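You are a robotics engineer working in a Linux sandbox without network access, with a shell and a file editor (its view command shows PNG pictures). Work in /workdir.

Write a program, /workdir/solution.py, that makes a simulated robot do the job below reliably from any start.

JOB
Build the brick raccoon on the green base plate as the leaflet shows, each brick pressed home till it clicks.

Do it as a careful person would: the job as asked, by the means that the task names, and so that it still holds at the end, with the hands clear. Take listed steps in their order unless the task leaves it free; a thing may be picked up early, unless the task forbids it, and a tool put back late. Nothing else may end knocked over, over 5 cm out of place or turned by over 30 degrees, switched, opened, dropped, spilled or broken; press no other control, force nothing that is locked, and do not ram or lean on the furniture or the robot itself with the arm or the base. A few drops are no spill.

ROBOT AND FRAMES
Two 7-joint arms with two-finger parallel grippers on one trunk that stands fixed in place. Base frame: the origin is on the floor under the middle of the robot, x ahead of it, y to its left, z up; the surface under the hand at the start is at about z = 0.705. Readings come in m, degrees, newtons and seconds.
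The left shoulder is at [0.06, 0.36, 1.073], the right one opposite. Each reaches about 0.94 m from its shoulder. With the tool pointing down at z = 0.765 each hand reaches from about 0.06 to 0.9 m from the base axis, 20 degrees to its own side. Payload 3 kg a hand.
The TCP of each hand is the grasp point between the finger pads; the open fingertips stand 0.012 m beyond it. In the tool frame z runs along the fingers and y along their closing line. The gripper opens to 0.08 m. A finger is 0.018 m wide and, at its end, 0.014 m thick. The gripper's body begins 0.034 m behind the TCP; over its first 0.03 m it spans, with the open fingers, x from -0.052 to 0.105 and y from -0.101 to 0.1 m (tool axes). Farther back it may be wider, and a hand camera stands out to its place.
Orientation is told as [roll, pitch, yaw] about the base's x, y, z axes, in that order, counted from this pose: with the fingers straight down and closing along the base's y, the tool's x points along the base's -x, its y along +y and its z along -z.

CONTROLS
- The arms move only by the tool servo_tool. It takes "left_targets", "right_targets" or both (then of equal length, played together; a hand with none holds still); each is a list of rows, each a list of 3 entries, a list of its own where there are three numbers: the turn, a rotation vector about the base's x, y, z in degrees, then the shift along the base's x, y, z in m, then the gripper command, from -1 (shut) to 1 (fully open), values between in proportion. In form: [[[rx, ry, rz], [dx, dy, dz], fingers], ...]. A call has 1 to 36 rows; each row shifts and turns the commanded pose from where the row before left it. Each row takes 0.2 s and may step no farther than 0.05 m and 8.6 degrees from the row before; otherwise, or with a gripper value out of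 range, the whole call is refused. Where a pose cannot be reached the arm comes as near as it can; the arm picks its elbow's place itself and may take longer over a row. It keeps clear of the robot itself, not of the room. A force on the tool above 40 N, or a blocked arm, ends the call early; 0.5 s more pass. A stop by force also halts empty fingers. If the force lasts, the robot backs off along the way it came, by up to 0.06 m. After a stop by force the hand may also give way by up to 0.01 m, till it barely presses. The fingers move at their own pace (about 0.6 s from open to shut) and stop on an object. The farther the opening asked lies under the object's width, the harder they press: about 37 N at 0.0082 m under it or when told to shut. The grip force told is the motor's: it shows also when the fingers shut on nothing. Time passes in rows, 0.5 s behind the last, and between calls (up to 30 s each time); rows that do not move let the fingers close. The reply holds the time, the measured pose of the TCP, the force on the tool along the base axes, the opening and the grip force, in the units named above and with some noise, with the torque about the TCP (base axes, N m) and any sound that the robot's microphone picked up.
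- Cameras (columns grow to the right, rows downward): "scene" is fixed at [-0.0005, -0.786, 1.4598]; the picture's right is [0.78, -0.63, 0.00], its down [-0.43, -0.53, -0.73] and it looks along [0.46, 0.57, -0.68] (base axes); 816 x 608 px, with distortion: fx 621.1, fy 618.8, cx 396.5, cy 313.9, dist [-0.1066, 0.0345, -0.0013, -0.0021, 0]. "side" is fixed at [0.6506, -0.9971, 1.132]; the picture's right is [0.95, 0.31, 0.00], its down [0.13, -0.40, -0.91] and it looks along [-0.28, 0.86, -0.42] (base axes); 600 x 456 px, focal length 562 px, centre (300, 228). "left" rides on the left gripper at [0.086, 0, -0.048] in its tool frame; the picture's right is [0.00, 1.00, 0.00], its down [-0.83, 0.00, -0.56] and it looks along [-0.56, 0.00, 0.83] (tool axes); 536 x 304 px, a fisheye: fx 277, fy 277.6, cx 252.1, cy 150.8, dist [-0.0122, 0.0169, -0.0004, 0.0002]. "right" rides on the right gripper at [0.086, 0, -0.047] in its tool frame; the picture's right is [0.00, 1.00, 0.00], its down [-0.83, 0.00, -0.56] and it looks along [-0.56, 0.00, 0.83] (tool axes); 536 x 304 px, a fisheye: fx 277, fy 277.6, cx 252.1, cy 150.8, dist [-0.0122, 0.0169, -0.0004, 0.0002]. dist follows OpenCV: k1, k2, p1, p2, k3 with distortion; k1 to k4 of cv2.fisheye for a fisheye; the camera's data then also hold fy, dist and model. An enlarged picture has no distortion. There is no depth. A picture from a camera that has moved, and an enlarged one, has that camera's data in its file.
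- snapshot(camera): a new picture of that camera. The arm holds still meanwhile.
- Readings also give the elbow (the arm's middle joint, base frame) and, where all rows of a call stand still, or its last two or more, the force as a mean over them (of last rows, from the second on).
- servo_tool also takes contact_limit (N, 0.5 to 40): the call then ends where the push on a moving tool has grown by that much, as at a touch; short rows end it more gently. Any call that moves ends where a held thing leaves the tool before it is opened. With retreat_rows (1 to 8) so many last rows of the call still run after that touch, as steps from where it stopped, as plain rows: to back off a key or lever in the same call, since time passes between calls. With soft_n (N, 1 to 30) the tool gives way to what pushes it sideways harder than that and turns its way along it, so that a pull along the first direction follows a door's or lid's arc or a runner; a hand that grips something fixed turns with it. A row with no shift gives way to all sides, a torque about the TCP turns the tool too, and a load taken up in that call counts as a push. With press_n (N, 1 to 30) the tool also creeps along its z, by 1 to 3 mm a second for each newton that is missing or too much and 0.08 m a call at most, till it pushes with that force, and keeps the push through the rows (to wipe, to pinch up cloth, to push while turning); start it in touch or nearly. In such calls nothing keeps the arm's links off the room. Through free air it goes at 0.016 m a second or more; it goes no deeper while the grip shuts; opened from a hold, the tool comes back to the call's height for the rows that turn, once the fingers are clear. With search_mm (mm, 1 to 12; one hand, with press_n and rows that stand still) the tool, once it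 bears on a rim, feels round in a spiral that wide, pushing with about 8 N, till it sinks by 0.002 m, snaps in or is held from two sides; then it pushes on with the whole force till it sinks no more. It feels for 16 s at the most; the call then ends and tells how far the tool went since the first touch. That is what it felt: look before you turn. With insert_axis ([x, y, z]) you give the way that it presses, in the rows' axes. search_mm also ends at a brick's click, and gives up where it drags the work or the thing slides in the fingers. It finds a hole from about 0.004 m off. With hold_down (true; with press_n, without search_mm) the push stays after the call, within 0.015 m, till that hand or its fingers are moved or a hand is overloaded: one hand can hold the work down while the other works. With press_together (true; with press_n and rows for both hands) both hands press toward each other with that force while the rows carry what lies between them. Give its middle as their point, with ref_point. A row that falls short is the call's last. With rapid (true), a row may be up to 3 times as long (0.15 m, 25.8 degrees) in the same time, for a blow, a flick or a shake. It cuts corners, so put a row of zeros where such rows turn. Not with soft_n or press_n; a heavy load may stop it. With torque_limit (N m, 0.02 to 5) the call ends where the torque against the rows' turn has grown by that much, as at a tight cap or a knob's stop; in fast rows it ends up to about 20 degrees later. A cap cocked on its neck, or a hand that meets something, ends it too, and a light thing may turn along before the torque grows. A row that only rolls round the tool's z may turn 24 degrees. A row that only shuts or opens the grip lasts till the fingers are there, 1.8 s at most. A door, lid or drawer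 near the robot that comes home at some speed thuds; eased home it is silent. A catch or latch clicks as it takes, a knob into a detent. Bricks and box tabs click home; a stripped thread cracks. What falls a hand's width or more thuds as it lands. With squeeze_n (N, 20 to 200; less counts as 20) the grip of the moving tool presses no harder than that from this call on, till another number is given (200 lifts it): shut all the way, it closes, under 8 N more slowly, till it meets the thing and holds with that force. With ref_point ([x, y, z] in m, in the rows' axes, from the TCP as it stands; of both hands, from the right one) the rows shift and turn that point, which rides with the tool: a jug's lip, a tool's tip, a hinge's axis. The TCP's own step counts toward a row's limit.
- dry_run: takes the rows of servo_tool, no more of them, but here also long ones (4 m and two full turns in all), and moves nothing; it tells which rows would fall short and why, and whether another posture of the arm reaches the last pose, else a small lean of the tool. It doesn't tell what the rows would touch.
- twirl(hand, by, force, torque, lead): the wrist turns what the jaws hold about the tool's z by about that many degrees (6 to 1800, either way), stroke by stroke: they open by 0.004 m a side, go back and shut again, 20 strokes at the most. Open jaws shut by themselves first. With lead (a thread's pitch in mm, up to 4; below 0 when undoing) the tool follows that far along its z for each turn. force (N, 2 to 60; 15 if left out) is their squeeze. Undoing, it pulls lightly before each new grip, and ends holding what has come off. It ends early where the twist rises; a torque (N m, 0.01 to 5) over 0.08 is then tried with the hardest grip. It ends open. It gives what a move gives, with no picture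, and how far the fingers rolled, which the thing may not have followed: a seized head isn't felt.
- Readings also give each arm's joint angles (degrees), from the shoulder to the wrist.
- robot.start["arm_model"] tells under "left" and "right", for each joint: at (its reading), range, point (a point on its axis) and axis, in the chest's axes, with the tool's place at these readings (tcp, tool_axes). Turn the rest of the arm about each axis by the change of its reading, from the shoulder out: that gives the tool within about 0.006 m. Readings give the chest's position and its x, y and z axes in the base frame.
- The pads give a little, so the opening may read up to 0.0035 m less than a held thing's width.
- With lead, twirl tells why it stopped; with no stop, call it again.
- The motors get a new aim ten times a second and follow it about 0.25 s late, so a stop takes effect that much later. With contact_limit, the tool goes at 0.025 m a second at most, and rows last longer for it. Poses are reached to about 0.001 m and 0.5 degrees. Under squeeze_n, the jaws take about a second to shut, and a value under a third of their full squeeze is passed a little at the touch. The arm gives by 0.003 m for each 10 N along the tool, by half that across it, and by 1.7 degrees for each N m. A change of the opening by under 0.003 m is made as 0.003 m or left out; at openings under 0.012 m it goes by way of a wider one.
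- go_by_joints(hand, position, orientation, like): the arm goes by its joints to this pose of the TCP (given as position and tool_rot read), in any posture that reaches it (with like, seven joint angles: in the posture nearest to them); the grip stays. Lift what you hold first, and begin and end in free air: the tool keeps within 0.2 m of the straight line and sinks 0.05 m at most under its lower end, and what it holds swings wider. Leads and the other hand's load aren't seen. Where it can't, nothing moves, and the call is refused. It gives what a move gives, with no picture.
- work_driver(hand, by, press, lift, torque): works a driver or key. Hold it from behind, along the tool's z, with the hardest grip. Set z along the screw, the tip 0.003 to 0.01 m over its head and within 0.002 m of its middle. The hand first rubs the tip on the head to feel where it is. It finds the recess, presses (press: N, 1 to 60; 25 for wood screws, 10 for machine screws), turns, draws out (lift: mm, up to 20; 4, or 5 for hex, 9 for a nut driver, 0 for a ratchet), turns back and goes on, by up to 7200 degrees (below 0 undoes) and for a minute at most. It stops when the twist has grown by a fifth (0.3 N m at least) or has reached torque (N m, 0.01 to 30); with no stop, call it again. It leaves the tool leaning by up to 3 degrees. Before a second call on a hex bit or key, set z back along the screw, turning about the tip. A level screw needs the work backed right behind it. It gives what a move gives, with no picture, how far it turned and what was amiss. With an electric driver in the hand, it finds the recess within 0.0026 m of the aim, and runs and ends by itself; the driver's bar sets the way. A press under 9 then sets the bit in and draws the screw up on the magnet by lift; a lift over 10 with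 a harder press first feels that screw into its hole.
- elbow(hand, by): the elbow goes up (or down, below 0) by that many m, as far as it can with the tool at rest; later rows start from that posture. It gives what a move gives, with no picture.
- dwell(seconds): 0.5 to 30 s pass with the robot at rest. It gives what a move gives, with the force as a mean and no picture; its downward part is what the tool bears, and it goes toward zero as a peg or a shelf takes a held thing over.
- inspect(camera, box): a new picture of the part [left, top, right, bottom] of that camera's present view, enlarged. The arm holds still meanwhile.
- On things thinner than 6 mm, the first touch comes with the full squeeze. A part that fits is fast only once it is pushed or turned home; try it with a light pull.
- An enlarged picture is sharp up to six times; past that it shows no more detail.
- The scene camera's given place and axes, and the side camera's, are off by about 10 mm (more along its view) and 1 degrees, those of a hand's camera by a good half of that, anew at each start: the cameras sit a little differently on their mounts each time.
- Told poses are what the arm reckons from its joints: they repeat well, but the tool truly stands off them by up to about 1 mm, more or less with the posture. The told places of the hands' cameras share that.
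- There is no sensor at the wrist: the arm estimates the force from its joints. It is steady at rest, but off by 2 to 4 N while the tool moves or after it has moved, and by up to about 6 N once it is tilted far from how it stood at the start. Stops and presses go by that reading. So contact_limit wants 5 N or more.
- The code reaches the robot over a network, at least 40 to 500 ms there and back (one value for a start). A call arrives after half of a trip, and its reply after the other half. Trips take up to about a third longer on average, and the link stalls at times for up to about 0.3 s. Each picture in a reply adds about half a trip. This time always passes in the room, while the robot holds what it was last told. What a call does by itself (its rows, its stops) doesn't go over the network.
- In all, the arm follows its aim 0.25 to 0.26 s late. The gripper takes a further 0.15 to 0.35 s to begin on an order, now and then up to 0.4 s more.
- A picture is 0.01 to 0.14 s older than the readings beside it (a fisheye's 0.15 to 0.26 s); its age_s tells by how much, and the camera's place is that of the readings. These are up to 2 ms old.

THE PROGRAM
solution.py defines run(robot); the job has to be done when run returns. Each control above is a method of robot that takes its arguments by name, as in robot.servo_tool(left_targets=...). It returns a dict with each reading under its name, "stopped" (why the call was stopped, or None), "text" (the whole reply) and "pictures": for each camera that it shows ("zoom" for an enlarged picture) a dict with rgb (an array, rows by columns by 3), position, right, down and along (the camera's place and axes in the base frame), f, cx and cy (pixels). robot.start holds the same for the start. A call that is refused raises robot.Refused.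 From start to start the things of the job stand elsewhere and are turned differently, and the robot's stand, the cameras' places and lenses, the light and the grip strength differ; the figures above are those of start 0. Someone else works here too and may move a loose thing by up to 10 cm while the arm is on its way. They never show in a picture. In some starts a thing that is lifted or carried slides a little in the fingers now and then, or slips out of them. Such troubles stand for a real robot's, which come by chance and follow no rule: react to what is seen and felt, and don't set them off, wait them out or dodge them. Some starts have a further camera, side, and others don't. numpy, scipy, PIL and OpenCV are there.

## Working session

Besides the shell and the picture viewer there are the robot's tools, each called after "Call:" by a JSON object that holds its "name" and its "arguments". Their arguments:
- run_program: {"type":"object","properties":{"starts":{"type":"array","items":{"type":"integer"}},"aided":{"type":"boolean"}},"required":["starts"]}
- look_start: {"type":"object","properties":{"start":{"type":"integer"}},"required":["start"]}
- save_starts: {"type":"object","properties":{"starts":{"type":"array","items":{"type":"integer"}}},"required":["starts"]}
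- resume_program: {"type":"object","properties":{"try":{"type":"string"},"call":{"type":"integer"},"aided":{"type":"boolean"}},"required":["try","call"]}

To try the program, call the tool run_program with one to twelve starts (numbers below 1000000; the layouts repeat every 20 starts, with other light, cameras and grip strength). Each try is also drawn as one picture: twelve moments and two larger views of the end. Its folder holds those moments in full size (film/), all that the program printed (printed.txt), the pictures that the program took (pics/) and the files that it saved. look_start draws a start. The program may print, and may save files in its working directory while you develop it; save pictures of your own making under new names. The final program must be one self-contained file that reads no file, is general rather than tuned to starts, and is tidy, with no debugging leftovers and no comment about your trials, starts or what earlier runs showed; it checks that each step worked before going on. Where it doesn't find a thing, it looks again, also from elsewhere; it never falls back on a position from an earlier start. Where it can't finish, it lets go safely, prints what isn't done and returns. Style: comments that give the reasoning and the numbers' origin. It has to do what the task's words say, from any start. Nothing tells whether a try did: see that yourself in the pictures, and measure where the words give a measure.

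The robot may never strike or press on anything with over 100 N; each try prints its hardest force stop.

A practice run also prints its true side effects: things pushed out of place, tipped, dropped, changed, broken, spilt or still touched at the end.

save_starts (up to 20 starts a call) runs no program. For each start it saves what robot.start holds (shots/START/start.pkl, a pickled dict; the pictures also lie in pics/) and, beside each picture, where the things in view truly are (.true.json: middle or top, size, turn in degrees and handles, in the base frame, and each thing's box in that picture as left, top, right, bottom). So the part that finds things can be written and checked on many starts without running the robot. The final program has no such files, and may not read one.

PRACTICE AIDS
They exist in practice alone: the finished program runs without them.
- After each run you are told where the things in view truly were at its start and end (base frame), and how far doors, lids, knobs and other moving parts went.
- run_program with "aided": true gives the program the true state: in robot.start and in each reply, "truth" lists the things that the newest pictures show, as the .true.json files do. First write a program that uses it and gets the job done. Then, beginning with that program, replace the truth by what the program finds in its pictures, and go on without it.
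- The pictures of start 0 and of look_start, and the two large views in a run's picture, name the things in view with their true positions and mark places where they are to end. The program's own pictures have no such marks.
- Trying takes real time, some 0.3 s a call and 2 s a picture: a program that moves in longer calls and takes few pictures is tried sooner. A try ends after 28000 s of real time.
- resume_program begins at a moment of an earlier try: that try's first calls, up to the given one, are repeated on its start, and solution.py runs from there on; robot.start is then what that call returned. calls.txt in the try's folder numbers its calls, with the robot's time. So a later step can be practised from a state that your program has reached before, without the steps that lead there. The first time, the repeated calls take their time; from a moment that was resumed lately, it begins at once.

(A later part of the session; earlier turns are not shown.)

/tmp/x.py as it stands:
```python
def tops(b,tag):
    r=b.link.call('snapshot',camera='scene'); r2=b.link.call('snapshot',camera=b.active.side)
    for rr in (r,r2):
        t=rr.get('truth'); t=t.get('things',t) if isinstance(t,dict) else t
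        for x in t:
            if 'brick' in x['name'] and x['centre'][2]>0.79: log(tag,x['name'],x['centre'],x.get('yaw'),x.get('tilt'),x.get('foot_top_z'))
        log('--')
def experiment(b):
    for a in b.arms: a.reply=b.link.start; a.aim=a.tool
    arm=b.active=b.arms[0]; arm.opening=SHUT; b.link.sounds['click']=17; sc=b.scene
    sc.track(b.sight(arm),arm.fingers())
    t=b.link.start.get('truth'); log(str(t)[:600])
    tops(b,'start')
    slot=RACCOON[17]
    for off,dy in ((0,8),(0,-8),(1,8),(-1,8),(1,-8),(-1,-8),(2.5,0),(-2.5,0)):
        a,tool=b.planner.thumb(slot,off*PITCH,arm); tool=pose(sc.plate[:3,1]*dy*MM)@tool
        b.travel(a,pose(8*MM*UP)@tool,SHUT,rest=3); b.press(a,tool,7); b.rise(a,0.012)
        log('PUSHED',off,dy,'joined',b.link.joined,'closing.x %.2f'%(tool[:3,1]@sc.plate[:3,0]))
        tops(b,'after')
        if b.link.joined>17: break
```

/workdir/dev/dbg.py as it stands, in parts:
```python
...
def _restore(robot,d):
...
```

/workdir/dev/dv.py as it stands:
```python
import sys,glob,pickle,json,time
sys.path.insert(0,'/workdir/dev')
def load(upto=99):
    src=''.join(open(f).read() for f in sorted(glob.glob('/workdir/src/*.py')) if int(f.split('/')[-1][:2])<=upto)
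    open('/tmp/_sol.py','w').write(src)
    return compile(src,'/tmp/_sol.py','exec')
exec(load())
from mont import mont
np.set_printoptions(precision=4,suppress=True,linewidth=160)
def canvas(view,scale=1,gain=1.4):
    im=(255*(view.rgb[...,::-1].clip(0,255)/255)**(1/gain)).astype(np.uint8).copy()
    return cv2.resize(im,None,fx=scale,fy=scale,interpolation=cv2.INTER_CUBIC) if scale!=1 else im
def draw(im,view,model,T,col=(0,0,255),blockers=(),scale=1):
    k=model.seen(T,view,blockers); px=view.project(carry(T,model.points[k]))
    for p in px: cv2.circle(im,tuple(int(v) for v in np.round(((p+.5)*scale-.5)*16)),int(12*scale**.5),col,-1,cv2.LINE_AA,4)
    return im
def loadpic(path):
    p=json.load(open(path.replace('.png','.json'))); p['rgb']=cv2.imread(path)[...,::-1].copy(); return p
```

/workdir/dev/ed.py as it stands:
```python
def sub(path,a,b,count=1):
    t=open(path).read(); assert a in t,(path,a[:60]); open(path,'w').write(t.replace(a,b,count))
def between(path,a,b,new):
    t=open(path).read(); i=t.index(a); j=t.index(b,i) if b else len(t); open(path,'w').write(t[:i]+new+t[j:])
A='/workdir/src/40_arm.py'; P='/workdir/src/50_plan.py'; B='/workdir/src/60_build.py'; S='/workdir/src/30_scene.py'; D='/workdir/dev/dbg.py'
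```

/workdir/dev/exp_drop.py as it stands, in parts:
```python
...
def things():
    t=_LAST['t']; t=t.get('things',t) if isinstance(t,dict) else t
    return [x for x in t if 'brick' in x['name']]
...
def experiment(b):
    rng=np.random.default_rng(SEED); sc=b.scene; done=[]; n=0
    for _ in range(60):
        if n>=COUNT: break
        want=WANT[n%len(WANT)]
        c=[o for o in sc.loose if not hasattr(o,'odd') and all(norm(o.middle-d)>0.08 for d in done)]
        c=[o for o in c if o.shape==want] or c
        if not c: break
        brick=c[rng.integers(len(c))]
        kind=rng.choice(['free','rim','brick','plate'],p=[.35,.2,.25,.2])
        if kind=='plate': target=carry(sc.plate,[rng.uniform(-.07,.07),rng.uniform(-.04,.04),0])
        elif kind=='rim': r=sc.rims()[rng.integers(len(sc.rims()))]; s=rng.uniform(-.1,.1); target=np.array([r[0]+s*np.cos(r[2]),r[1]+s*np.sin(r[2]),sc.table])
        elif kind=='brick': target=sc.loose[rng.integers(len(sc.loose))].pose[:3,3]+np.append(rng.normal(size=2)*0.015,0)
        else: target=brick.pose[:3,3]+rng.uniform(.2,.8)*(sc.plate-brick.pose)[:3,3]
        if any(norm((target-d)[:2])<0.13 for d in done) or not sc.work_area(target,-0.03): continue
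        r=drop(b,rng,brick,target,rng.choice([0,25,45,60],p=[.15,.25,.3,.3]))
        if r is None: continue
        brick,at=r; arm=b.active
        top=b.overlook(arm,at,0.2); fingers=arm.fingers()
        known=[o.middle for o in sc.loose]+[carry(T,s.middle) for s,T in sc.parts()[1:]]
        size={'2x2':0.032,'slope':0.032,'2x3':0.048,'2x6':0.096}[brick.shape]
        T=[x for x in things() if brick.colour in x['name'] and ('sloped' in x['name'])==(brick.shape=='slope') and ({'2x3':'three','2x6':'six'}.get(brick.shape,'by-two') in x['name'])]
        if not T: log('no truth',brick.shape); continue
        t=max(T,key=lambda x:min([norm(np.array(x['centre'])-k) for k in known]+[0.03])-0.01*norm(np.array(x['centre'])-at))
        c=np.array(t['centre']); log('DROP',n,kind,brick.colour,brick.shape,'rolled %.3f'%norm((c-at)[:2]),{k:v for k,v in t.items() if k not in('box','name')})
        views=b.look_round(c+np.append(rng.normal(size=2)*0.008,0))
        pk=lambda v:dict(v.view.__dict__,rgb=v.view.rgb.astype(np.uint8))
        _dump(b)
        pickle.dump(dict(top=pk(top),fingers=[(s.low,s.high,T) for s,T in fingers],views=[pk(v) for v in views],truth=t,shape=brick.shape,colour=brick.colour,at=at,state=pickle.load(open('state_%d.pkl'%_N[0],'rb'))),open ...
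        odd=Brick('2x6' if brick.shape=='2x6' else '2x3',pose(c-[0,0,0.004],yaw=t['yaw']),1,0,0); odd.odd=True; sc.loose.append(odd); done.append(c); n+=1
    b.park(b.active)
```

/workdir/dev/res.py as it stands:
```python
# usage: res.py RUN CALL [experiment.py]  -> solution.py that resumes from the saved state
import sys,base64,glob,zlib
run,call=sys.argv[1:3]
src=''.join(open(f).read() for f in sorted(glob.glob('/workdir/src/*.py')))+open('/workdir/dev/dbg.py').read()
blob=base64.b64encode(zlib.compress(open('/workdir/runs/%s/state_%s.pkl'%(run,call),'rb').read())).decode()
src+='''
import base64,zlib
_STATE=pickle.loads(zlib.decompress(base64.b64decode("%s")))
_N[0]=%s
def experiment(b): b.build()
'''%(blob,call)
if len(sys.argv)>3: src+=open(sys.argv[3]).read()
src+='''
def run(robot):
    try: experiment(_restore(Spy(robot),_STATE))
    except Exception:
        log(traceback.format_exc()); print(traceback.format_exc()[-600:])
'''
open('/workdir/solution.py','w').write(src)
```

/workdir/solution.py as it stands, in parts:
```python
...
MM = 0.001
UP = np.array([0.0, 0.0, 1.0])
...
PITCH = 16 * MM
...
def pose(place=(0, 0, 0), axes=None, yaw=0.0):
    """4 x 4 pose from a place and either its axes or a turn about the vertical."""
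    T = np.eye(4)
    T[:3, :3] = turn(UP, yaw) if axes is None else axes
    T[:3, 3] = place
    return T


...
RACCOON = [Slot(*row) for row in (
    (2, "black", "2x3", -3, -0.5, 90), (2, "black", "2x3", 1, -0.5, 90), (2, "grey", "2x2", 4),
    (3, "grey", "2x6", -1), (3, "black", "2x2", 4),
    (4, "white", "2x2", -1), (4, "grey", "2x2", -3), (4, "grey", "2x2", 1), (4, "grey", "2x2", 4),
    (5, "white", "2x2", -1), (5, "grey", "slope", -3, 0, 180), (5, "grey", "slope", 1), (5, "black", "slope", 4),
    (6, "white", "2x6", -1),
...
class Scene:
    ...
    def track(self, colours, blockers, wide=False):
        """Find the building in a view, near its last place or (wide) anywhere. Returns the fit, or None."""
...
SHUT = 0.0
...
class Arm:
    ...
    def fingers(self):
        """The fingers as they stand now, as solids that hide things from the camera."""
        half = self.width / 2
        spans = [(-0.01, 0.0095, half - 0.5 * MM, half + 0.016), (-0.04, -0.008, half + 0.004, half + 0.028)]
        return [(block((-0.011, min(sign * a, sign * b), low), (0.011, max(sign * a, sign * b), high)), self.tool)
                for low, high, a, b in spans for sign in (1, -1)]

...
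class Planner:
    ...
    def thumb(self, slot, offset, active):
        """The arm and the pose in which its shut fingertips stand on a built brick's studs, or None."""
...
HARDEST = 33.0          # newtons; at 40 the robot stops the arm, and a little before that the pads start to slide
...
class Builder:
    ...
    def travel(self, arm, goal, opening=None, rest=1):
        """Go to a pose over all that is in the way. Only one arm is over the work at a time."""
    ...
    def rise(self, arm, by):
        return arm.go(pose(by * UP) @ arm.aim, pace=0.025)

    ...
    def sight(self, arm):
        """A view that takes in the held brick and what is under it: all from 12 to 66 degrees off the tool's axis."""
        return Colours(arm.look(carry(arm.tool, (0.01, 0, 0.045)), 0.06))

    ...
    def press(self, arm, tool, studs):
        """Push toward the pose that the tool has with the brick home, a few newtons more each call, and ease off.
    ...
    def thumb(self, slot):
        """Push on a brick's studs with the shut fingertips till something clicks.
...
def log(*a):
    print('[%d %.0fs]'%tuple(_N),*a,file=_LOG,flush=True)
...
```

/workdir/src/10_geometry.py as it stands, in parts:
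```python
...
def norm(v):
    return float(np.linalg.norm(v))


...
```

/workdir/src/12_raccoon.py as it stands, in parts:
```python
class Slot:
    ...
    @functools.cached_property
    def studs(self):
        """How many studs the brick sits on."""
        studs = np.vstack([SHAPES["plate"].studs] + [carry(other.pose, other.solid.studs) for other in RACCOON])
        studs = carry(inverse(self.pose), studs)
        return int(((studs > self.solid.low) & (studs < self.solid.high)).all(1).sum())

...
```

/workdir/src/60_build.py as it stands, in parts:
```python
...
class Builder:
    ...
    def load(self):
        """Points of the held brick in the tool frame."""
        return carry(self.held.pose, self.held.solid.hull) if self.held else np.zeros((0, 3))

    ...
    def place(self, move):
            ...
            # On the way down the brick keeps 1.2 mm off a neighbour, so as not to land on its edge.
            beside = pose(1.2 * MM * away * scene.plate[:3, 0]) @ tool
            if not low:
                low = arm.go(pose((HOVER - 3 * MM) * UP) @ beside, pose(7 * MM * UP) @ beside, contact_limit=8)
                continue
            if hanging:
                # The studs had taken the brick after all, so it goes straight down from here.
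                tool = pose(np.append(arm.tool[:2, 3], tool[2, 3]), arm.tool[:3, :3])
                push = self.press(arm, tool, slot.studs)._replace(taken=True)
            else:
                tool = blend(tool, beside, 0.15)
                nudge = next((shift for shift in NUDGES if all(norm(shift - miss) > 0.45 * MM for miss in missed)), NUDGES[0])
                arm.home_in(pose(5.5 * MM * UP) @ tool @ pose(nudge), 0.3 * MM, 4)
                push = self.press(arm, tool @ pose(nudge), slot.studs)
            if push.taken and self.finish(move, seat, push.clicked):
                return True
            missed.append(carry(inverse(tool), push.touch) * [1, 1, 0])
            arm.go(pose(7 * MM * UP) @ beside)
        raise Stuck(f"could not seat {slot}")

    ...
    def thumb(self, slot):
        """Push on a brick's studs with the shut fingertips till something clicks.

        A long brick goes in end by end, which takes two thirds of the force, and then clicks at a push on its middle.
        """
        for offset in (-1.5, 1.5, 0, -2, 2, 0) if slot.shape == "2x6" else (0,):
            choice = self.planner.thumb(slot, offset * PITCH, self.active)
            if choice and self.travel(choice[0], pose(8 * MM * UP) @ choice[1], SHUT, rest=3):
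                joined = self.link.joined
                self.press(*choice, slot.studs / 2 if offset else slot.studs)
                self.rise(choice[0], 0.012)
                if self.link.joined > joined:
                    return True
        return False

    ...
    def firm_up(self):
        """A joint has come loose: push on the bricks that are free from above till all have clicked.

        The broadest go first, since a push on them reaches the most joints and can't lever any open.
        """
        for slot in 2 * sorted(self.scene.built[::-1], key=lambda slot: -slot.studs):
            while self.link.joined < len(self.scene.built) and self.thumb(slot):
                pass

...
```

```bash
cd /workdir && grep -h "PRESS.* 2x6 " runs/02[0138]_*/log.txt | cut -c1-190 | awk '{ $1="";$2="";$3=""; print}' | grep -v BLOCKED | awk 'NF>15' | cut -c1-150; cat > /tmp/y.py <<'EOF'
def experiment(b):
    global HARDEST
    for a in b.arms: a.reply=b.link.start; a.aim=a.tool
    arm=b.active=b.arms[SIDE]; b.link.sounds['click']=17; sc=b.scene
    sc.track(b.sight(arm),arm.fingers()) or sc.track(b.sight(arm),arm.fingers(),wide=True)
    slot=RACCOON[17]; HARDEST=37
    for off,studs in SEQ:
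        a,tool=b.planner.thumb(slot,off*PITCH,arm)
        b.travel(a,pose(8*MM*UP)@tool,SHUT,rest=3); b.press(a,tool,studs); b.rise(a,0.012)
        log('PUSHED',off,'joined',b.link.joined)
        if b.link.joined>17: break
EOF
(cat /tmp/y.py; echo "SIDE=0; SEQ=[(0,12),(0,12),(-2.5,5),(2.5,5),(-2.5,5),(2.5,5)]") > /tmp/x.py; python dev/res.py 028_start123 630 /tmp/x.py; sed -i 's/^_N\[0\]=630/_N[0]=426/' solution.py
```

```text
   False 2x6 (0.3 0.3 5.6|2 1 0) (0.4 0.3 5.7|2 1 0) (0.0 0.4 5.6|1 1 -0) (0.4 -0.3 3.6|0 -1 8) (0.4 -0.3 3.5|2 1 -1)
   True 2x6 (0.1 -0.4 5.5|1 -1 -3) (0.1 -0.4 5.4|1 -1 -3) (0.1 -0.4 5.4|1 -1 -3) (0.2 0.4 1.0|1 0 3) (0.4 0.3 1.0|-0 -1 7) (0.5 0.1 0.9|-0 -3 13) (0.5
   False 2x6 (0.1 0.5 5.8|-1 -1 0) (0.1 0.5 5.9|-0 -2 0) (-0.3 -0.2 4.9|-1 -1 -0) (-0.2 -0.5 4.4|-4 2 13) (-0.2 -0.8 4.4|-1 -0 2)
   True 2x6 (-0.3 -0.2 5.2|-1 0 -0) (-0.3 -0.2 5.2|-1 -0 -0) (-0.3 -0.2 5.1|-1 -0 -0) (-0.0 0.2 3.5|-3 0 6) (-0.0 0.2 3.4|-3 1 11) (-0.0 0.2 3.2|-4 2 
   False 2x6 (0.2 -0.2 5.9|-1 -0 -1) (-0.2 -0.7 3.8|-3 2 8) (-0.3 -0.7 3.8|-1 0 0)
   True 2x6 (-0.1 -0.8 5.4|-1 0 -2) (-0.2 -0.7 5.4|-1 -0 -2) (0.7 -0.1 5.8|-0 -1 -2) (0.2 -0.3 2.0|-2 -0 3) (0.1 -0.5 1.8|-3 1 6) (-0.2 -0.7 1.5|-3 1 
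   True 2x6 (-0.2 0.7 5.8|-1 -0 -1) (-0.2 0.1 5.3|-1 0 -1) (-0.3 0.1 3.5|-1 -1 5) (-0.3 0.1 3.4|-3 0 9) (-0.3 0.1 3.3|-5 1 13) (-0.3 0.1 3.2|-4 2 16) 
   False 2x6 (-0.3 0.0 6.0|0 -1 -1) (-0.6 -0.1 4.2|0 -1 6) (-0.7 -0.1 4.2|0 -1 -1)
   True 2x6 (-0.2 0.1 5.4|0 -1 -4) (-0.6 -0.0 1.3|1 -1 2) (-0.6 0.1 1.2|-1 0 5) (-0.7 0.1 1.1|1 -1 8) (-0.7 0.1 1.0|-1 0 12) (-0.7 0.1 0.8|-3 1 15) (-
   True 2x6 (-0.0 -0.2 5.6|-3 -1 -0) (-0.2 -0.5 3.4|-2 -2 4) (-0.1 -0.9 3.2|-3 -2 8) (-0.1 -0.8 3.2|-4 -1 11) (-0.1 -0.9 3.1|-6 -2 16) (-0.1 -0.9 3.0|
   False 2x6 (0.4 -0.3 5.7|2 0 2) (0.0 0.2 5.7|2 1 1) (-0.6 -0.4 3.6|-1 -0 9) (-0.6 -0.4 3.6|1 1 1)
   True 2x6 (0.2 -0.2 5.5|-0 2 1) (-0.1 -0.2 0.8|-0 2 2) (-0.1 -0.2 0.8|-2 0 7) (-0.4 -0.6 0.7|-2 1 10) (-0.4 -0.6 0.5|-4 -1 14) (-0.3 -0.5 0.4|-3 0 1
   False 2x6 (0.3 0.1 5.6|3 1 -1) (0.1 0.3 3.7|0 1 7) (0.1 0.4 3.7|2 -0 -0)
   True 2x6 (0.3 0.1 5.2|1 1 -3) (-0.1 0.3 1.4|2 1 1) (-0.2 0.6 1.4|0 2 6) (-0.2 0.6 1.4|0 2 10) (-0.2 0.6 1.3|-1 3 14) (-0.2 0.5 1.1|-1 2 17) (-0.1 0
   False 2x6 (-0.0 0.2 5.4|0 -0 -1) (-0.4 0.4 4.2|-0 -0 6) (-0.5 0.6 4.2|0 -0 -1)
   False 2x6 (0.2 0.1 5.2|2 1 -4) (0.1 0.4 2.1|1 2 2) (-0.1 0.8 1.9|0 2 6) (-0.0 0.8 1.6|-0 3 10) (0.0 0.7 1.2|-2 4 14) (0.0 0.7 1.1|-1 3 17) (-0.1 0.
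   True 2x6 (0.2 0.2 5.8|-1 1 2) (-0.4 0.2 3.3|-1 -0 9) (-0.7 0.1 3.2|-4 -2 14) (-1.2 -0.2 3.3|-4 -2 16) (-1.3 -0.2 3.1|-5 -2 19) (-1.3 -0.2 2.9|-4 -1
   False 2x6 (0.1 -0.3 6.0|2 0 -1) (0.1 0.3 3.7|-1 2 7) (0.2 0.5 3.6|1 1 0)
   True 2x6 (0.3 0.0 5.6|-0 1 -3) (0.1 -0.0 1.2|1 1 2) (0.2 0.1 1.1|-0 2 6) (0.2 0.2 1.0|-2 2 10) (0.2 0.2 0.8|-1 2 12) (0.3 0.3 0.7|-2 3 16) (0.5 0.3
   True 2x6 (-0.3 -0.1 5.5|2 -1 0) (-0.6 -0.5 3.6|2 -2 5) (-0.7 -0.7 3.4|-0 -3 9) (-0.7 -0.6 3.3|0 -3 12) (-0.7 -0.6 3.1|-2 -4 16) (-0.6 -0.7 3.1|-1 -
   True 2x6 (0.1 0.4 5.4|-1 -0 -0) (0.0 0.4 5.5|-1 -0 -0) (0.1 -0.1 5.4|-0 0 0) (-0.4 0.4 3.5|-2 1 6) (-0.4 0.3 3.4|-1 1 9) (-0.5 0.3 3.1|-3 1 13) (-0
   False 2x6 (0.3 -0.1 5.7|-0 -1 1) (-0.2 -0.1 4.5|-2 -0 10) (-0.2 -0.1 4.5|0 -2 1)
   True 2x6 (-0.2 0.4 5.3|-0 -0 -1) (-0.3 0.3 5.2|-0 -0 -1) (0.7 -0.0 6.2|-1 0 -0) (0.7 0.1 3.3|-1 0 6) (0.6 0.2 3.2|-2 1 10) (0.5 0.3 3.1|-2 2 13) (0
   True 2x6 (-0.5 0.1 3.3|-1 1 8) (-0.6 0.1 3.1|-2 0 12) (-0.6 0.1 3.0|-2 -1 17) (-0.6 0.1 2.9|-3 -2 21) (-0.9 -0.0 2.6|-3 -1 25) (-0.8 0.0 -0.2|-1 0 
   False 2x6 (0.3 -0.6 5.8|-0 -1 0) (0.3 -0.6 5.8|-0 -1 0) (-0.1 -0.0 5.6|0 -1 1) (-0.4 -0.2 3.6|-1 -2 8) (-0.4 -0.3 3.6|-1 -2 2)
   True 2x6 (0.3 0.1 5.2|-1 -1 -2) (0.2 -0.5 1.7|-1 1 4) (-0.0 -0.8 1.7|-2 2 7) (-0.0 -0.8 1.6|-2 1 12) (-0.0 -0.8 1.4|-4 2 17) (0.0 -0.9 1.2|-3 0 20)
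   True 2x6 (0.4 0.3 4.7|-0 -0 -1) (0.2 0.3 5.2|-1 -1 -1) (0.1 -0.2 1.7|-2 -0 2) (0.2 -0.3 1.7|-3 1 7) (0.1 -0.3 1.6|-4 1 11) (0.0 -0.4 1.4|-3 2 16) (
   True taken 2x6 at (0.1 0.1) 3.5|9 3.3|11 3.2|17 3.1|20 3.0|24 2.8|28 2.7|31 2.6|32 0.0|28 0.0|-1 drift (0.4 0.9)
   True taken 2x6 at (-0.4 0.0) 3.6|7 3.4|10 3.3|14 3.2|17 3.2|21 0.2|19 0.1|2 drift (-0.5 0.5)
   True taken 2x6 at (-0.5 -0.2) 4.4|8 3.7|11 3.6|16 3.5|18 3.4|20 3.4|26 3.2|29 3.0|31 2.8|32 0.5|29 0.5|32 -0.3|34 -0.7|34 -2.4|34 -2.4|1 drift (-1.
   True taken 2x6 at (-0.3 0.3) 3.4|8 3.2|12 3.1|18 3.0|23 2.8|27 2.7|29 -0.1|28 -0.1|2 drift (-0.1 0.4)
   True taken 2x6 at (-0.2 -0.2) 3.4|3 3.2|8 3.1|14 3.0|16 2.9|20 0.2|19 0.2|-1 drift (-1.0 -0.3)
   True taken 2x6 at (-0.3 -0.1) 3.5|5 3.3|9 3.2|12 3.0|16 2.7|19 0.1|18 -0.0|-2 drift (-0.2 0.1)
   True taken 2x6 at (0.5 -0.3) 3.4|5 3.3|6 3.2|10 3.1|15 3.0|18 3.0|20 2.9|24 2.9|26 2.9|28 2.8|30 2.7|31 -0.0|31 -0.0|32 -0.1|-0 drift (0.4 0.0)
   True taken 2x6 at (-0.5 0.1) 3.4|8 3.3|11 3.1|15 3.0|18 2.9|22 0.6|21 0.3|25 -0.1|28 -0.1|2 drift (-0.6 0.3)
   True taken 2x6 at (-0.3 -0.2) 4.0|8 3.9|11 3.7|15 3.6|18 3.2|22 0.8|20 0.8|1 drift (-0.6 -0.4)
   False taken 2x6 at (0.4 0.1) 3.4|7 3.3|10 3.2|15 3.1|19 3.0|22 2.9|25 2.7|27 2.4|29 1.6|30 1.5|32 1.3|34 1.2|36 1.1|36 1.1|3 drift (0.8 -0.7)
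   False taken 2x6 at (0.5 -0.3) 0.7|2 0.9|6 0.8|9 0.8|13 0.8|15 0.8|19 0.7|24 0.6|27 0.5|28 -0.8|30 -1.8|27 -2.7|28 -2.8|30 -2.8|32 -5.3|32 -5.3|33 -
   True taken 2x6 at (0.2 -1.0) -1.5|-1 -3.0|-1 -5.0|2 -5.0|5 -5.1|8 -5.1|14 -5.0|17 -5.0|19 -5.0|24 -5.0|25 -5.0|33 -5.1|34 -5.0|4 drift (0.3 -1.1)
   True taken 2x6 at (-0.4 0.1) 3.7|7 3.6|11 3.4|14 3.3|17 3.0|20 0.6|19 0.5|24 0.2|27 0.2|1 drift (-0.7 0.1)
   True taken 2x6 at (0.1 0.4) 3.7|6 3.6|10 3.5|14 3.3|17 3.2|20 0.2|19 0.2|1 drift (0.5 0.3)
   True taken 2x6 at (0.3 0.0) 3.5|5 3.5|10 3.4|12 3.4|15 3.3|20 3.2|23 3.1|26 3.1|28 3.0|29 2.9|31 2.9|32 2.6|33 -0.3|29 -0.4|0 drift (0.6 0.8)
   True taken 2x6 at (-0.1 -0.0) 3.4|6 3.3|12 3.1|15 3.0|19 1.2|17 -0.3|19 -0.3|1 drift (-0.3 -0.4)
   True taken 2x6 at (-0.1 -0.0) 3.6|6 3.6|9 3.5|15 3.4|18 3.1|21 -0.2|20 -0.2|1 drift (0.5 0.6)
   False taken 2x6 at (-0.4 -0.3) 2.9|6 2.9|9 2.8|11 2.8|15 2.7|18 2.5|22 2.3|26 2.2|28 2.1|30 -2.1|25 -1.9|1 -1.8|2 drift (0.2 -0.2)
   True taken 2x6 at (-0.5 -0.1) 3.5|4 3.4|9 3.3|14 3.2|17 3.0|19 0.5|19 0.4|22 0.4|0 drift (-0.7 0.0)
   True taken 2x6 at (-0.5 -0.4) 3.7|5 3.6|9 3.5|12 3.3|14 3.2|18 0.7|17 0.6|19 0.5|-1 drift (-0.5 -0.7)
   True taken 2x6 at (0.0 -0.1) 3.5|5 3.5|9 3.4|12 3.2|18 3.2|21 3.1|25 3.0|28 3.1|30 0.5|24 0.5|31 0.4|33 0.2|34 0.1|-2 drift (-0.5 -0.9)
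   True taken 2x6 at (0.4 -0.3) 3.3|5 3.2|8 3.1|12 3.0|14 2.9|18 2.6|20 0.0|21 0.0|2 drift (0.4 -0.9)
   True taken 2x6 at (-0.2 0.3) 3.4|5 3.4|8 3.2|11 3.1|14 2.9|18 2.7|20 0.1|19 -0.0|2 drift (-0.4 0.1)
   False taken 2x6 at (-0.1 0.1) 3.7|4 3.6|8 3.5|12 3.4|16 3.2|19 3.2|23 2.8|25 1.7|26 -0.6|26 -0.9|29 -1.0|31 -1.1|32 -2.1|32 -1.8|1 -1.5|-1 drift (0
   False taken 2x6 at (-0.3 0.4) 3.7|9 3.6|13 3.5|18 3.4|21 3.2|26 3.1|29 3.0|32 2.9|33 2.8|7 2.9|1 drift (-0.8 0.5)
   True taken 2x6 at (0.3 0.1) 3.3|5 3.3|9 3.2|12 3.0|17 2.8|21 -0.0|21 -0.0|1 drift (0.3 0.3)
   True taken 2x6 at (-0.2 0.4) 3.4|7 3.4|8 3.2|14 3.1|17 3.0|20 0.1|19 0.1|-0 drift (-0.1 0.5)
   True taken 2x6 at (-0.0 0.0) 3.2|5 3.1|9 3.1|12 2.9|17 2.9|20 2.7|24 2.8|27 2.7|29 2.7|30 2.7|32 -0.1|28 -0.2|31 -0.2|31 -0.2|1 drift (0.6 0.8)
   True taken 2x6 at (-0.4 0.1) 3.5|6 3.4|10 3.2|14 3.1|17 2.9|20 0.2|21 0.1|3 drift (-0.6 0.0)
   False taken 2x6 at (0.0 -0.4) 3.3|8 3.1|11 3.1|14 3.0|18 2.9|21 2.8|25 2.7|30 2.6|32 2.5|34 2.4|6 2.5|1 drift (0.1 -1.1)
   True taken 2x6 at (-0.1 -0.8) 3.3|6 3.2|9 3.1|12 3.0|15 2.9|18 2.8|21 -0.1|19 -0.1|-1 drift (-0.3 -0.7)
   True taken 2x6 at (-0.2 -0.1) 3.5|4 3.4|7 3.3|10 3.1|13 3.0|16 2.9|19 -0.1|19 -0.1|-1 drift (-0.1 -0.5)
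   False taken 2x6 at (-0.3 -0.1) 4.3|6 4.1|10 4.0|14 4.0|17 3.9|19 3.4|23 2.9|25 1.8|27 0.5|27 0.2|29 0.1|30 -0.0|31 -0.2|33 -0.2|1 -0.2|1 drift (0.3
   True taken 2x6 at (0.5 0.5) 3.6|5 3.5|8 3.4|12 3.2|17 2.8|21 0.5|19 0.4|21 0.4|0 drift (-0.0 0.3)
   True taken 2x6 at (-0.1 0.5) 3.9|7 3.8|11 3.6|14 3.4|17 3.1|21 0.3|20 0.3|2 drift (0.3 0.6)
   False taken 2x6 at (-0.3 -0.1) 3.6|4 3.5|10 3.4|13 3.3|17 3.2|18 3.2|22 3.1|25 2.8|28 2.7|30 2.6|33 2.5|2 2.5|2 drift (-0.4 0.1)
   True taken 2x6 at (-0.1 -0.4) 3.4|6 3.2|10 3.1|14 2.9|17 0.3|17 0.1|20 0.1|-1 drift (-0.3 0.1)
   True taken 2x6 at (0.3 0.1) 3.2|4 3.0|8 3.0|11 2.8|15 2.7|18 2.5|22 1.5|27 1.2|29 1.1|32 -1.8|2 -1.8|-1 drift (-0.2 0.1)
   True taken 2x6 at (-0.1 0.0) 3.5|8 3.4|11 3.2|13 3.1|18 3.0|21 0.4|18 0.3|22 0.3|-1 drift (-0.5 0.4)
   True taken 2x6 at (0.1 0.0) 3.3|8 3.3|11 3.2|15 2.9|19 2.9|20 -0.0|20 -0.0|3 drift (-0.2 0.2)
   True taken 2x6 at (0.0 -0.0) 3.5|7 3.5|10 3.4|13 3.3|16 3.3|21 3.2|24 3.1|28 3.1|30 3.0|30 3.0|33 2.7|33 -0.1|31 -0.1|-1 drift (-0.0 0.2)
   True taken 2x6 at (-0.2 -0.4) 3.3|4 3.1|8 3.0|11 2.9|15 2.9|18 0.4|18 0.3|22 0.1|26 0.5|-3 drift (0.4 0.0)
   True taken 2x6 at (-0.2 0.3) 3.8|8 3.7|12 3.5|16 3.3|18 0.6|17 0.5|21 0.4|0 drift (-0.0 0.0)
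   True taken 2x6 at (-0.3 0.6) 3.9|5 3.9|9 3.8|13 3.7|16 3.6|19 3.5|23 3.4|26 1.0|27 0.9|27 0.9|28 0.8|31 0.8|34 0.8|0 drift (-0.1 0.7)
   True taken 2x6 at (-0.3 -0.2) 3.7|8 3.6|12 3.5|15 3.4|18 3.3|21 2.6|23 0.8|23 0.7|27 0.6|26 0.5|2 drift (-0.9 -0.1)
   True taken 2x6 at (-0.1 -0.1) 3.7|7 3.7|8 3.5|14 3.3|16 3.2|20 0.3|17 0.2|-0 drift (-0.2 -0.2)
   False taken 2x6 at (-0.0 0.1) 3.5|8 3.4|12 3.3|14 3.2|17 3.1|20 3.0|23 3.0|25 2.8|29 2.7|30 2.3|32 2.3|33 2.2|6 2.2|1 drift (-0.3 0.4)
   True taken 2x6 at (-0.4 -0.1) 3.2|8 3.2|12 3.1|15 3.0|18 2.9|21 2.7|24 0.1|24 0.1|2 drift (-0.6 -0.4)
   True taken 2x6 at (-0.3 0.3) 3.5|6 3.4|8 3.3|12 3.2|15 3.0|18 0.3|16 0.2|2 drift (-0.2 0.0)
   True taken 2x6 at (-0.4 0.2) 3.4|3 3.2|5 3.2|11 3.1|14 3.0|17 3.0|20 2.9|23 2.8|26 2.7|28 2.6|29 0.1|30 0.0|32 0.0|33 -0.1|0 drift (-0.3 0.3)
   True taken 2x6 at (0.1 0.3) 3.5|9 3.3|11 3.1|18 3.0|20 0.3|21 0.2|23 0.2|1 drift (0.1 0.3)
   True taken 2x6 at (-0.7 0.5) 3.5|5 3.5|12 3.4|17 3.3|20 3.2|24 3.0|28 2.9|31 0.2|28 0.2|-1 drift (-1.2 0.7)
   True taken 2x6 at (-0.5 0.3) 3.4|5 3.3|9 3.2|12 3.0|17 2.3|22 0.3|19 0.1|24 0.1|1 drift (-1.1 0.7)
   True taken 2x6 at (-0.2 0.3) 3.6|7 3.4|11 3.2|15 3.1|18 2.4|22 0.1|19 0.1|24 0.1|-0 drift (-0.2 0.2)
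   False taken 2x6 at (0.2 -0.1) 3.4|7 3.1|11 3.1|15 2.9|18 2.9|24 2.9|27 2.8|29 2.7|31 2.7|32 2.6|34 2.5|7 2.5|4 drift (-0.0 -0.4)
```

Call:
{"name": "resume_program", "arguments": {"try": "028_start123", "call": 426}}

```text
start 123: the program ran to its end; ended at 802 s after 48 calls; force stops 0; side effects: none; picture: runs/030_start123/film.png
truly, at the start (base frame, m): green base plate middle [0.691, -0.015, 0.71], turned -140.0 degrees; black two-by-three brick middle [0.66, -0.249, 0.722], turned 86.0 degrees; black two-by-three brick middle [0.536, -0.382, 0.722], turned 31.0 degrees; grey two-by-two brick middle [0.629, 0.271, 0.722], turned 87.0 degrees; grey two-by-six brick middle [0.541, -0.216, 0.722], turned 88.0 degrees; black two-by-two brick middle [0.713, 0.402, 0.722], turned -49.0 degrees; grey two-by-two brick middle [0.559, 0.405, 0.722], turned 12.0 degrees; white two-by-two brick middle [0.603, -0.4, 0.722], turned 83.0 degrees; grey two-by-two brick middle [0.593, -0.196, 0.722], turned -34.0 degrees; grey two-by-two brick middle [0.557, -0.001, 0.717], turned 51.0 degrees; grey two-by-two sloped brick middle [0.654, 0.504, 0.717], turned -163.0 degrees; white two-by-two brick middle [0.527, 0.064, 0.717], turned 20.0 degrees; grey two-by-two sloped brick middle [0.656, -0.189, 0.722], turned -50.0 degrees; black two-by-two sloped brick middle [0.602, -0.312, 0.722], turned 93.0 degrees; white two-by-six brick middle [0.692, 0.241, 0.722], turned -89.0 degrees; black two-by-two brick middle [0.664, -0.388, 0.722], turned -110.0 degrees
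truly, at the end (base frame, m): green base plate middle [0.697, -0.017, 0.71], turned -139.0 degrees; black two-by-three brick middle [0.728, 0.02, 0.723], turned 131.0 degrees; black two-by-three brick middle [0.679, -0.021, 0.723], turned 131.0 degrees; grey two-by-two brick middle [0.733, 0.014, 0.761], turned 41.0 degrees; grey two-by-six brick middle [0.709, -0.007, 0.742], turned 41.0 degrees; black two-by-two brick middle [0.685, -0.028, 0.819], turned -139.0 degrees; grey two-by-two brick middle [0.648, -0.059, 0.762], turned -49.0 degrees; white two-by-two brick middle [0.709, -0.007, 0.781], turned 41.0 degrees; grey two-by-two brick middle [0.685, -0.028, 0.762], turned -49.0 degrees; grey two-by-two brick middle [0.648, -0.059, 0.723], turned 41.0 degrees; grey two-by-two sloped brick middle [0.685, -0.028, 0.781], turned -139.0 degrees; white two-by-two brick middle [0.709, -0.007, 0.762], turned -139.0 degrees; grey two-by-two sloped brick middle [0.733, 0.014, 0.781], turned 41.0 degrees; black two-by-two sloped brick middle [0.602, -0.312, 0.722], turned 93.0 degrees; white two-by-six brick middle [0.709, -0.007, 0.8], turned -139.0 degrees; black two-by-two brick middle [0.648, -0.059, 0.742], turned -139.0 degrees
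```

```bash
cd /workdir && cut -c1-330 runs/030_start123/log.txt | head -40; (cat /tmp/y.py; echo "SIDE=0; SEQ=[(-2.5,4),(2.5,4),(-2.5,4),(2.5,4),(-2.5,4),(2.5,4)]") > /tmp/x.py; python dev/res.py 028_start123 630 /tmp/x.py; sed -i 's/^_N\[0\]=630/_N[0]=426/' solution.py
```

```text
[427 0s]   track {} ('q 0.67', '(0.6961 -0.0155 0.7066 y-138.8)', 'tilt', [0.42, -0.24], 'last 0.85') cpu 0.8
[446 770s]   PRESS False taken None at (0.5 0.2) 2.2|3 2.0|7 1.9|10 1.9|13 1.9|17 1.9|20 1.9|23 1.9|26 1.8|27 1.8|29 -0.1|32 -0.1|30 -0.1|32 -0.1|33 -0.1|35 -0.1|37 0.0|1 -0.3|0 drift (0.8 1.5)
[447 771s] PUSHED 0 joined 17
[465 792s]   PRESS False taken None at (-0.1 0.6) 0.5|-0 0.1|3 0.0|6 -0.1|9 -0.1|12 -0.1|15 -0.1|20 -0.1|22 -0.1|26 -0.1|28 -0.1|30 -0.1|33 -0.1|34 -0.1|36 -0.1|37 0.6|-0 0.8|-0 drift (-0.3 0.5)
[466 793s] PUSHED 0 joined 17
[473 801s]   PRESS True taken None at (0.3 0.6) 0.2|0 -0.2|3 -0.2|7 -0.2|10 -0.3|13 -0.2|1 drift (0.3 0.6)
[474 802s] PUSHED -2.5 joined 18
```

Call:
{"name": "resume_program", "arguments": {"try": "028_start123", "call": 426}}

```text
start 123: the program ran to its end; ended at 814 s after 55 calls; force stops 0; side effects: none; picture: runs/031_start123/film.png
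truly, at the start (base frame, m): green base plate middle [0.691, -0.015, 0.71], turned -140.0 degrees; black two-by-three brick middle [0.66, -0.249, 0.722], turned 86.0 degrees; black two-by-three brick middle [0.536, -0.382, 0.722], turned 31.0 degrees; grey two-by-two brick middle [0.629, 0.271, 0.722], turned 87.0 degrees; grey two-by-six brick middle [0.541, -0.216, 0.722], turned 88.0 degrees; black two-by-two brick middle [0.713, 0.402, 0.722], turned -49.0 degrees; grey two-by-two brick middle [0.559, 0.405, 0.722], turned 12.0 degrees; white two-by-two brick middle [0.603, -0.4, 0.722], turned 83.0 degrees; grey two-by-two brick middle [0.593, -0.196, 0.722], turned -34.0 degrees; grey two-by-two brick middle [0.557, -0.001, 0.717], turned 51.0 degrees; grey two-by-two sloped brick middle [0.654, 0.504, 0.717], turned -163.0 degrees; white two-by-two brick middle [0.527, 0.064, 0.717], turned 20.0 degrees; grey two-by-two sloped brick middle [0.656, -0.189, 0.722], turned -50.0 degrees; black two-by-two sloped brick middle [0.602, -0.312, 0.722], turned 93.0 degrees; white two-by-six brick middle [0.692, 0.241, 0.722], turned -89.0 degrees; black two-by-two brick middle [0.664, -0.388, 0.722], turned -110.0 degrees
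truly, at the end (base frame, m): green base plate middle [0.698, -0.017, 0.71], turned -140.0 degrees; black two-by-three brick middle [0.729, 0.021, 0.723], turned 130.0 degrees; black two-by-three brick middle [0.681, -0.021, 0.723], turned 130.0 degrees; grey two-by-two brick middle [0.735, 0.014, 0.762], turned 40.0 degrees; grey two-by-six brick middle [0.71, -0.006, 0.742], turned 40.0 degrees; black two-by-two brick middle [0.686, -0.027, 0.819], turned -140.0 degrees; grey two-by-two brick middle [0.649, -0.058, 0.762], turned -50.0 degrees; white two-by-two brick middle [0.71, -0.006, 0.781], turned 40.0 degrees; grey two-by-two brick middle [0.686, -0.027, 0.762], turned -50.0 degrees; grey two-by-two brick middle [0.649, -0.058, 0.723], turned 40.0 degrees; grey two-by-two sloped brick middle [0.686, -0.027, 0.781], turned -139.0 degrees; white two-by-two brick middle [0.71, -0.006, 0.762], turned -140.0 degrees; grey two-by-two sloped brick middle [0.735, 0.014, 0.781], turned 40.0 degrees; black two-by-two sloped brick middle [0.602, -0.312, 0.722], turned 93.0 degrees; white two-by-six brick middle [0.71, -0.007, 0.8], turned -140.0 degrees; black two-by-two brick middle [0.649, -0.058, 0.742], turned -140.0 degrees
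```

```bash
cd /workdir && cut -c1-330 runs/031_start123/log.txt | head -40
```

```text
[427 0s]   track {} ('q 0.66', '(0.6961 -0.0155 0.7066 y-138.8)', 'tilt', [0.42, -0.23], 'last 0.84') cpu 0.9
[438 762s]   PRESS False taken None at (0.5 0.1) 2.4|4 1.9|9 1.9|11 1.8|14 0.4|14 0.0|16 0.0|20 0.0|22 -0.1|0 -0.1|0 drift (0.3 -0.3)
[439 763s] PUSHED -2.5 joined 17
[450 776s]   PRESS False taken None at (0.0 -0.2) 2.2|5 2.2|8 2.1|12 2.0|15 -0.3|14 -0.3|18 -0.3|21 -0.3|24 -0.1|1 0.1|1 drift (1.5 -0.0)
[451 778s] PUSHED 2.5 joined 17
[462 791s]   PRESS False taken None at (0.3 0.0) 0.6|1 0.6|6 0.5|9 0.5|12 0.5|14 -0.5|16 -0.5|20 -0.5|22 -0.4|1 -0.4|1 drift (0.6 0.3)
[463 792s] PUSHED -2.5 joined 17
[474 806s]   PRESS False taken None at (-0.1 1.1) 0.1|0 -0.1|4 -0.1|7 -0.1|10 -0.2|14 -0.4|18 -0.4|20 -0.4|24 -0.1|0 -0.1|-0 drift (1.5 0.2)
[475 807s] PUSHED 2.5 joined 17
[480 813s]   PRESS True taken None at (0.6 0.7) -0.1|1 -0.2|4 -0.3|7 -0.2|1 drift (0.4 0.7)
[481 814s] PUSHED -2.5 joined 18
```

```bash
cd /workdir && python - <<'EOF'
import sys; sys.path.insert(0,'dev')
from ed import *
R='/workdir/src/12_raccoon.py'
sub(R,'''    def studs(self):
        """How many studs the brick sits on."""
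''','''    def seats(self):
        """The studs that the brick sits on, in its own frame."""
''')
sub(R,"        return int(((studs > self.solid.low) & (studs < self.solid.high)).all(1).sum())","        return studs[((studs > self.solid.low) & (studs < self.solid.high)).all(1)]")
t=open(B).read()
t=t.replace("self.press(arm, tool, slot.studs)","self.press(arm, tool, len(slot.seats))").replace("self.press(arm, tool @ pose(nudge), slot.studs)","self.press(arm, tool @ pose(nudge), len(slot.seats))").replace("key=lambda slot: -slot.studs)","key=lambda slot: -len(slot.seats))")
open(B,'w').write(t)
between(B,'        A long brick goes in end by end','                self.rise(choice[0], 0.012)','''        A brick clicks only with all its studs home at once. A long one may lack a hair at either end, so after
        its middle the outermost rows that it sits on are pushed by turns.
        """
        ends = [slot.seats[:, 0].min(), slot.seats[:, 0].max()] if slot.shape == "2x6" else []
        for offset in [0.0] + 3 * ends:
            choice = self.planner.thumb(slot, offset, self.active)
            if choice and self.travel(choice[0], pose(8 * MM * UP) @ choice[1], SHUT, rest=3):
                joined = self.link.joined
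                self.press(*choice, len(slot.seats) / 3 if offset else len(slot.seats))
''')
print(open(B).read().count('slot.studs'))
EOF
python - <<'EOF'
import re
t=open('/workdir/dev/exp_drop.py').read()
t=t.replace('''        c=[o for o in c if o.shape==want] or c
''','''        b.link.call('snapshot',camera='scene'); TT=things()
        near=lambda o:min(range(len(TT)),key=lambda i:norm(np.array(TT[i]['centre'])-o.middle))
        c=[o for o in c if norm(np.array(TT[near(o)]['centre'])-o.middle)<0.012]
        c=[o for o in c if o.shape==want] or c
''')
t=t.replace("        kind=rng.choice(","        index=near(brick); kind=rng.choice(")
i=t.index("        known=[o.middle"); j=t.index("        c=np.array(t['centre'])")
t=t[:i]+'''        b.link.call('snapshot',camera='scene'); T2=things()
        moved=[x for x in T2 if x['name']==TT[index]['name'] and min(norm(np.array(x['centre'])-y['centre']) for y in TT if y['name']==x['name'])>0.004]
        if not moved: log('no truth',brick.shape); break
        t=min(moved,key=lambda x:norm(np.array(x['centre'])-at))
'''+t[j:]
t=t.replace("truth=t,","truth=t,alltruth=T2,")
open('/workdir/dev/exp_drop.py','w').write(t)
EOF
ls runs/028_start12[14]/*.pkl | sed 's/.*start//' | tr '\n' ' '; (cat dev/exp_drop.py; echo "SEED=1; COUNT=8; WANT=['2x2','slope','2x3','2x6']") > /tmp/x.py; python dev/res.py 023_start116 38 /tmp/x.py
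```

```text
0
121/state_115.pkl 121/state_136.pkl 121/state_153.pkl 121/state_174.pkl 121/state_194.pkl 121/state_215.pkl 121/state_235.pkl 121/state_257.pkl 121/state_279.pkl 121/state_309.pkl 121/state_330.pkl 121/state_353.pkl 121/state_372.pkl 121/state_38.pkl 121/state_393.pkl 121/state_414.pkl 121/state_440.pkl 121/state_458.pkl 121/state_72.pkl 121/state_93.pkl 124/state_116.pkl 124/state_135.pkl 124/state_156.pkl 124/state_180.pkl 124/state_200.pkl 124/state_223.pkl 124/state_243.pkl 124/state_265.pkl 124/state_287.pkl 124/state_305.pkl 124/state_327.pkl 124/state_348.pkl 124/state_36.pkl 124/state_381.pkl 124/state_402.pkl 124/state_430.pkl 124/state_448.pkl 124/state_58.pkl 124/state_78.pkl 124/state_95.pkl 
```

Call:
{"name": "resume_program", "arguments": {"try": "023_start116", "call": 38, "aided": true}}

```text
start 116: the program ran to its end; ended at 364 s after 179 calls; force stops 0; side effects: none; picture: runs/032_start116/film.png
truly, at the start (base frame, m): green base plate middle [0.724, 0.123, 0.71], turned 53.0 degrees; black two-by-three brick middle [0.74, -0.153, 0.722], turned -91.0 degrees; black two-by-three brick middle [0.563, -0.006, 0.717], turned -19.0 degrees; grey two-by-two brick middle [0.694, 0.358, 0.722], turned -79.0 degrees; grey two-by-six brick middle [0.567, 0.099, 0.717], turned 141.0 degrees; black two-by-two brick middle [0.722, 0.498, 0.722], turned 115.0 degrees; grey two-by-two brick middle [0.711, 0.589, 0.717], turned -165.0 degrees; white two-by-two brick middle [0.683, -0.381, 0.717], turned -179.0 degrees; grey two-by-two brick middle [0.672, -0.081, 0.722], turned -87.0 degrees; grey two-by-two brick middle [0.607, -0.079, 0.722], turned 98.0 degrees; grey two-by-two sloped brick middle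 [0.628, 0.587, 0.717], turned -12.0 degrees; white two-by-two brick middle [0.641, 0.306, 0.722], turned 9.0 degrees; grey two-by-two sloped brick middle [0.763, -0.23, 0.722], turned -176.0 degrees; black two-by-two sloped brick middle [0.683, -0.228, 0.722], turned -125.0 degrees; white two-by-six brick middle [0.742, 0.341, 0.722], turned -89.0 degrees; black two-by-two brick middle [0.596, -0.426, 0.717], turned 22.0 degrees
truly, at the end (base frame, m): green base plate middle [0.724, 0.123, 0.71], turned 53.0 degrees; black two-by-three brick middle [0.74, -0.153, 0.722], turned -91.0 degrees; black two-by-three brick middle [0.634, 0.018, 0.717], turned -21.0 degrees; grey two-by-two brick middle [0.694, 0.358, 0.722], turned -79.0 degrees; grey two-by-six brick middle [0.567, 0.099, 0.717], turned 141.0 degrees; black two-by-two brick middle [0.722, 0.498, 0.722], turned 115.0 degrees; grey two-by-two brick middle [0.654, 0.116, 0.724], turned 103.0 degrees; white two-by-two brick middle [0.683, -0.381, 0.717], turned -179.0 degrees; grey two-by-two brick middle [0.672, -0.081, 0.722], turned -87.0 degrees; grey two-by-two brick middle [0.607, -0.079, 0.722], turned 98.0 degrees; grey two-by-two sloped brick middle [0.587, 0.21, 0.722], turned -123.0 degrees; white two-by-two brick middle [0.641, 0.306, 0.722], turned 9.0 degrees; grey two-by-two sloped brick middle [0.763, -0.23, 0.722], turned -176.0 degrees; black two-by-two sloped brick middle [0.712, -0.115, 0.716], turned 123.0 degrees; white two-by-six brick middle [0.75, 0.281, 0.726], turned -27.0 degrees; black two-by-two brick middle [0.679, -0.311, 0.726], turned -127.0 degrees
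```

```bash
cd /workdir; grep -E "DROP|no truth|Error|stopped" runs/032_start116/log.txt | cut -c1-260
```

```text
[52 102s] DROP 0 plate grey 2x2 rolled 0.017 {'centre': [0.654, 0.116, 0.724], 'size': [0.032, 0.032, 0.023], 'yaw': 103.0, 'tilt': 22, 'foot_top_z': [0.705, 0.743]}
[75 151s] DROP 1 free black slope rolled 0.053 {'centre': [0.712, -0.115, 0.716], 'size': [0.032, 0.032, 0.023], 'yaw': 123.0, 'tilt': 140, 'foot_top_z': [0.697, 0.736]}
[120 219s] DROP 2 free grey slope rolled 0.138 {'centre': [0.587, 0.21, 0.722], 'size': [0.032, 0.032, 0.023], 'yaw': -123.0, 'tilt': 128, 'foot_top_z': [0.702, 0.741]}
[141 264s] DROP 3 free white 2x6 rolled 0.036 {'centre': [0.75, 0.281, 0.726], 'size': [0.096, 0.032, 0.023], 'yaw': -27.0, 'tilt': 17, 'foot_top_z': [0.71, 0.742]}
[202 336s] DROP 4 free black 2x2 rolled 0.055 {'centre': [0.679, -0.311, 0.726], 'size': [0.032, 0.032, 0.023], 'yaw': -127.0, 'tilt': 90, 'foot_top_z': [0.71, 0.742]}
```

```bash
cd /workdir && cat dev/mont.py; cat > dev/dr.py <<'EOF'
from rp import *
def drops():
    return sorted(f for f in glob.glob('/workdir/runs/*/drop_*.pkl') if '027_' not in f)
def mkview(d):
    v=object.__new__(View); v.__dict__.update(d); v.rgb=v.rgb.astype(np.float32); return v
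def loaddrop(f):
    d=pickle.load(open(f,'rb')); b=_restore(None,d['state']); d['b']=b
    d['top']=mkview(d['top']); d['views']=[mkview(v) for v in d['views']]
    sc=b.scene
    for o in sc.loose:
        o.__dict__.setdefault('stray',False)
    return d
from rp import _restore
EOF
cd dev && python - <<'EOF'
from dr import *
rows=[]
for f in drops():
    d=loaddrop(f); rows.append(np.hstack([cv2.resize(canvas(v),(330,330),interpolation=cv2.INTER_AREA) for v in d['views']])); print(f,d['views'][0].rgb.shape)
cv2.imwrite('/workdir/view/a.png',np.vstack(rows))
EOF
```

```text
import cv2,numpy as np,sys
def mont(ims,out,cols=4,size=None,gain=1.0):
    ims=[cv2.imread(i) if isinstance(i,str) else i for i in ims]
    if size is None: size=(max(i.shape[1] for i in ims),max(i.shape[0] for i in ims))
    o=[]
    for i in ims:
        s=min(size[0]/i.shape[1],size[1]/i.shape[0])
        j=cv2.resize(i,(int(i.shape[1]*s),int(i.shape[0]*s)),interpolation=cv2.INTER_AREA if s<1 else cv2.INTER_LINEAR)
        k=np.zeros((size[1],size[0],3),np.uint8); k[:j.shape[0],:j.shape[1]]=j; o.append(k)
    while len(o)%cols: o.append(o[0]*0)
    im=np.vstack([np.hstack(o[i:i+cols]) for i in range(0,len(o),cols)])
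    if gain!=1: im=(255*(im/255.)**(1/gain)).astype(np.uint8)
    cv2.imwrite(out,im)
if __name__=='__main__':
    mont(sys.argv[4:],sys.argv[1],int(sys.argv[2]),None,float(sys.argv[3]))
/workdir/runs/032_start116/drop_0.pkl (536, 536, 3)
/workdir/runs/032_start116/drop_1.pkl (536, 536, 3)
/workdir/runs/032_start116/drop_2.pkl (536, 536, 3)
/workdir/runs/032_start116/drop_3.pkl (536, 536, 3)
/workdir/runs/032_start116/drop_4.pkl (536, 536, 3)
```

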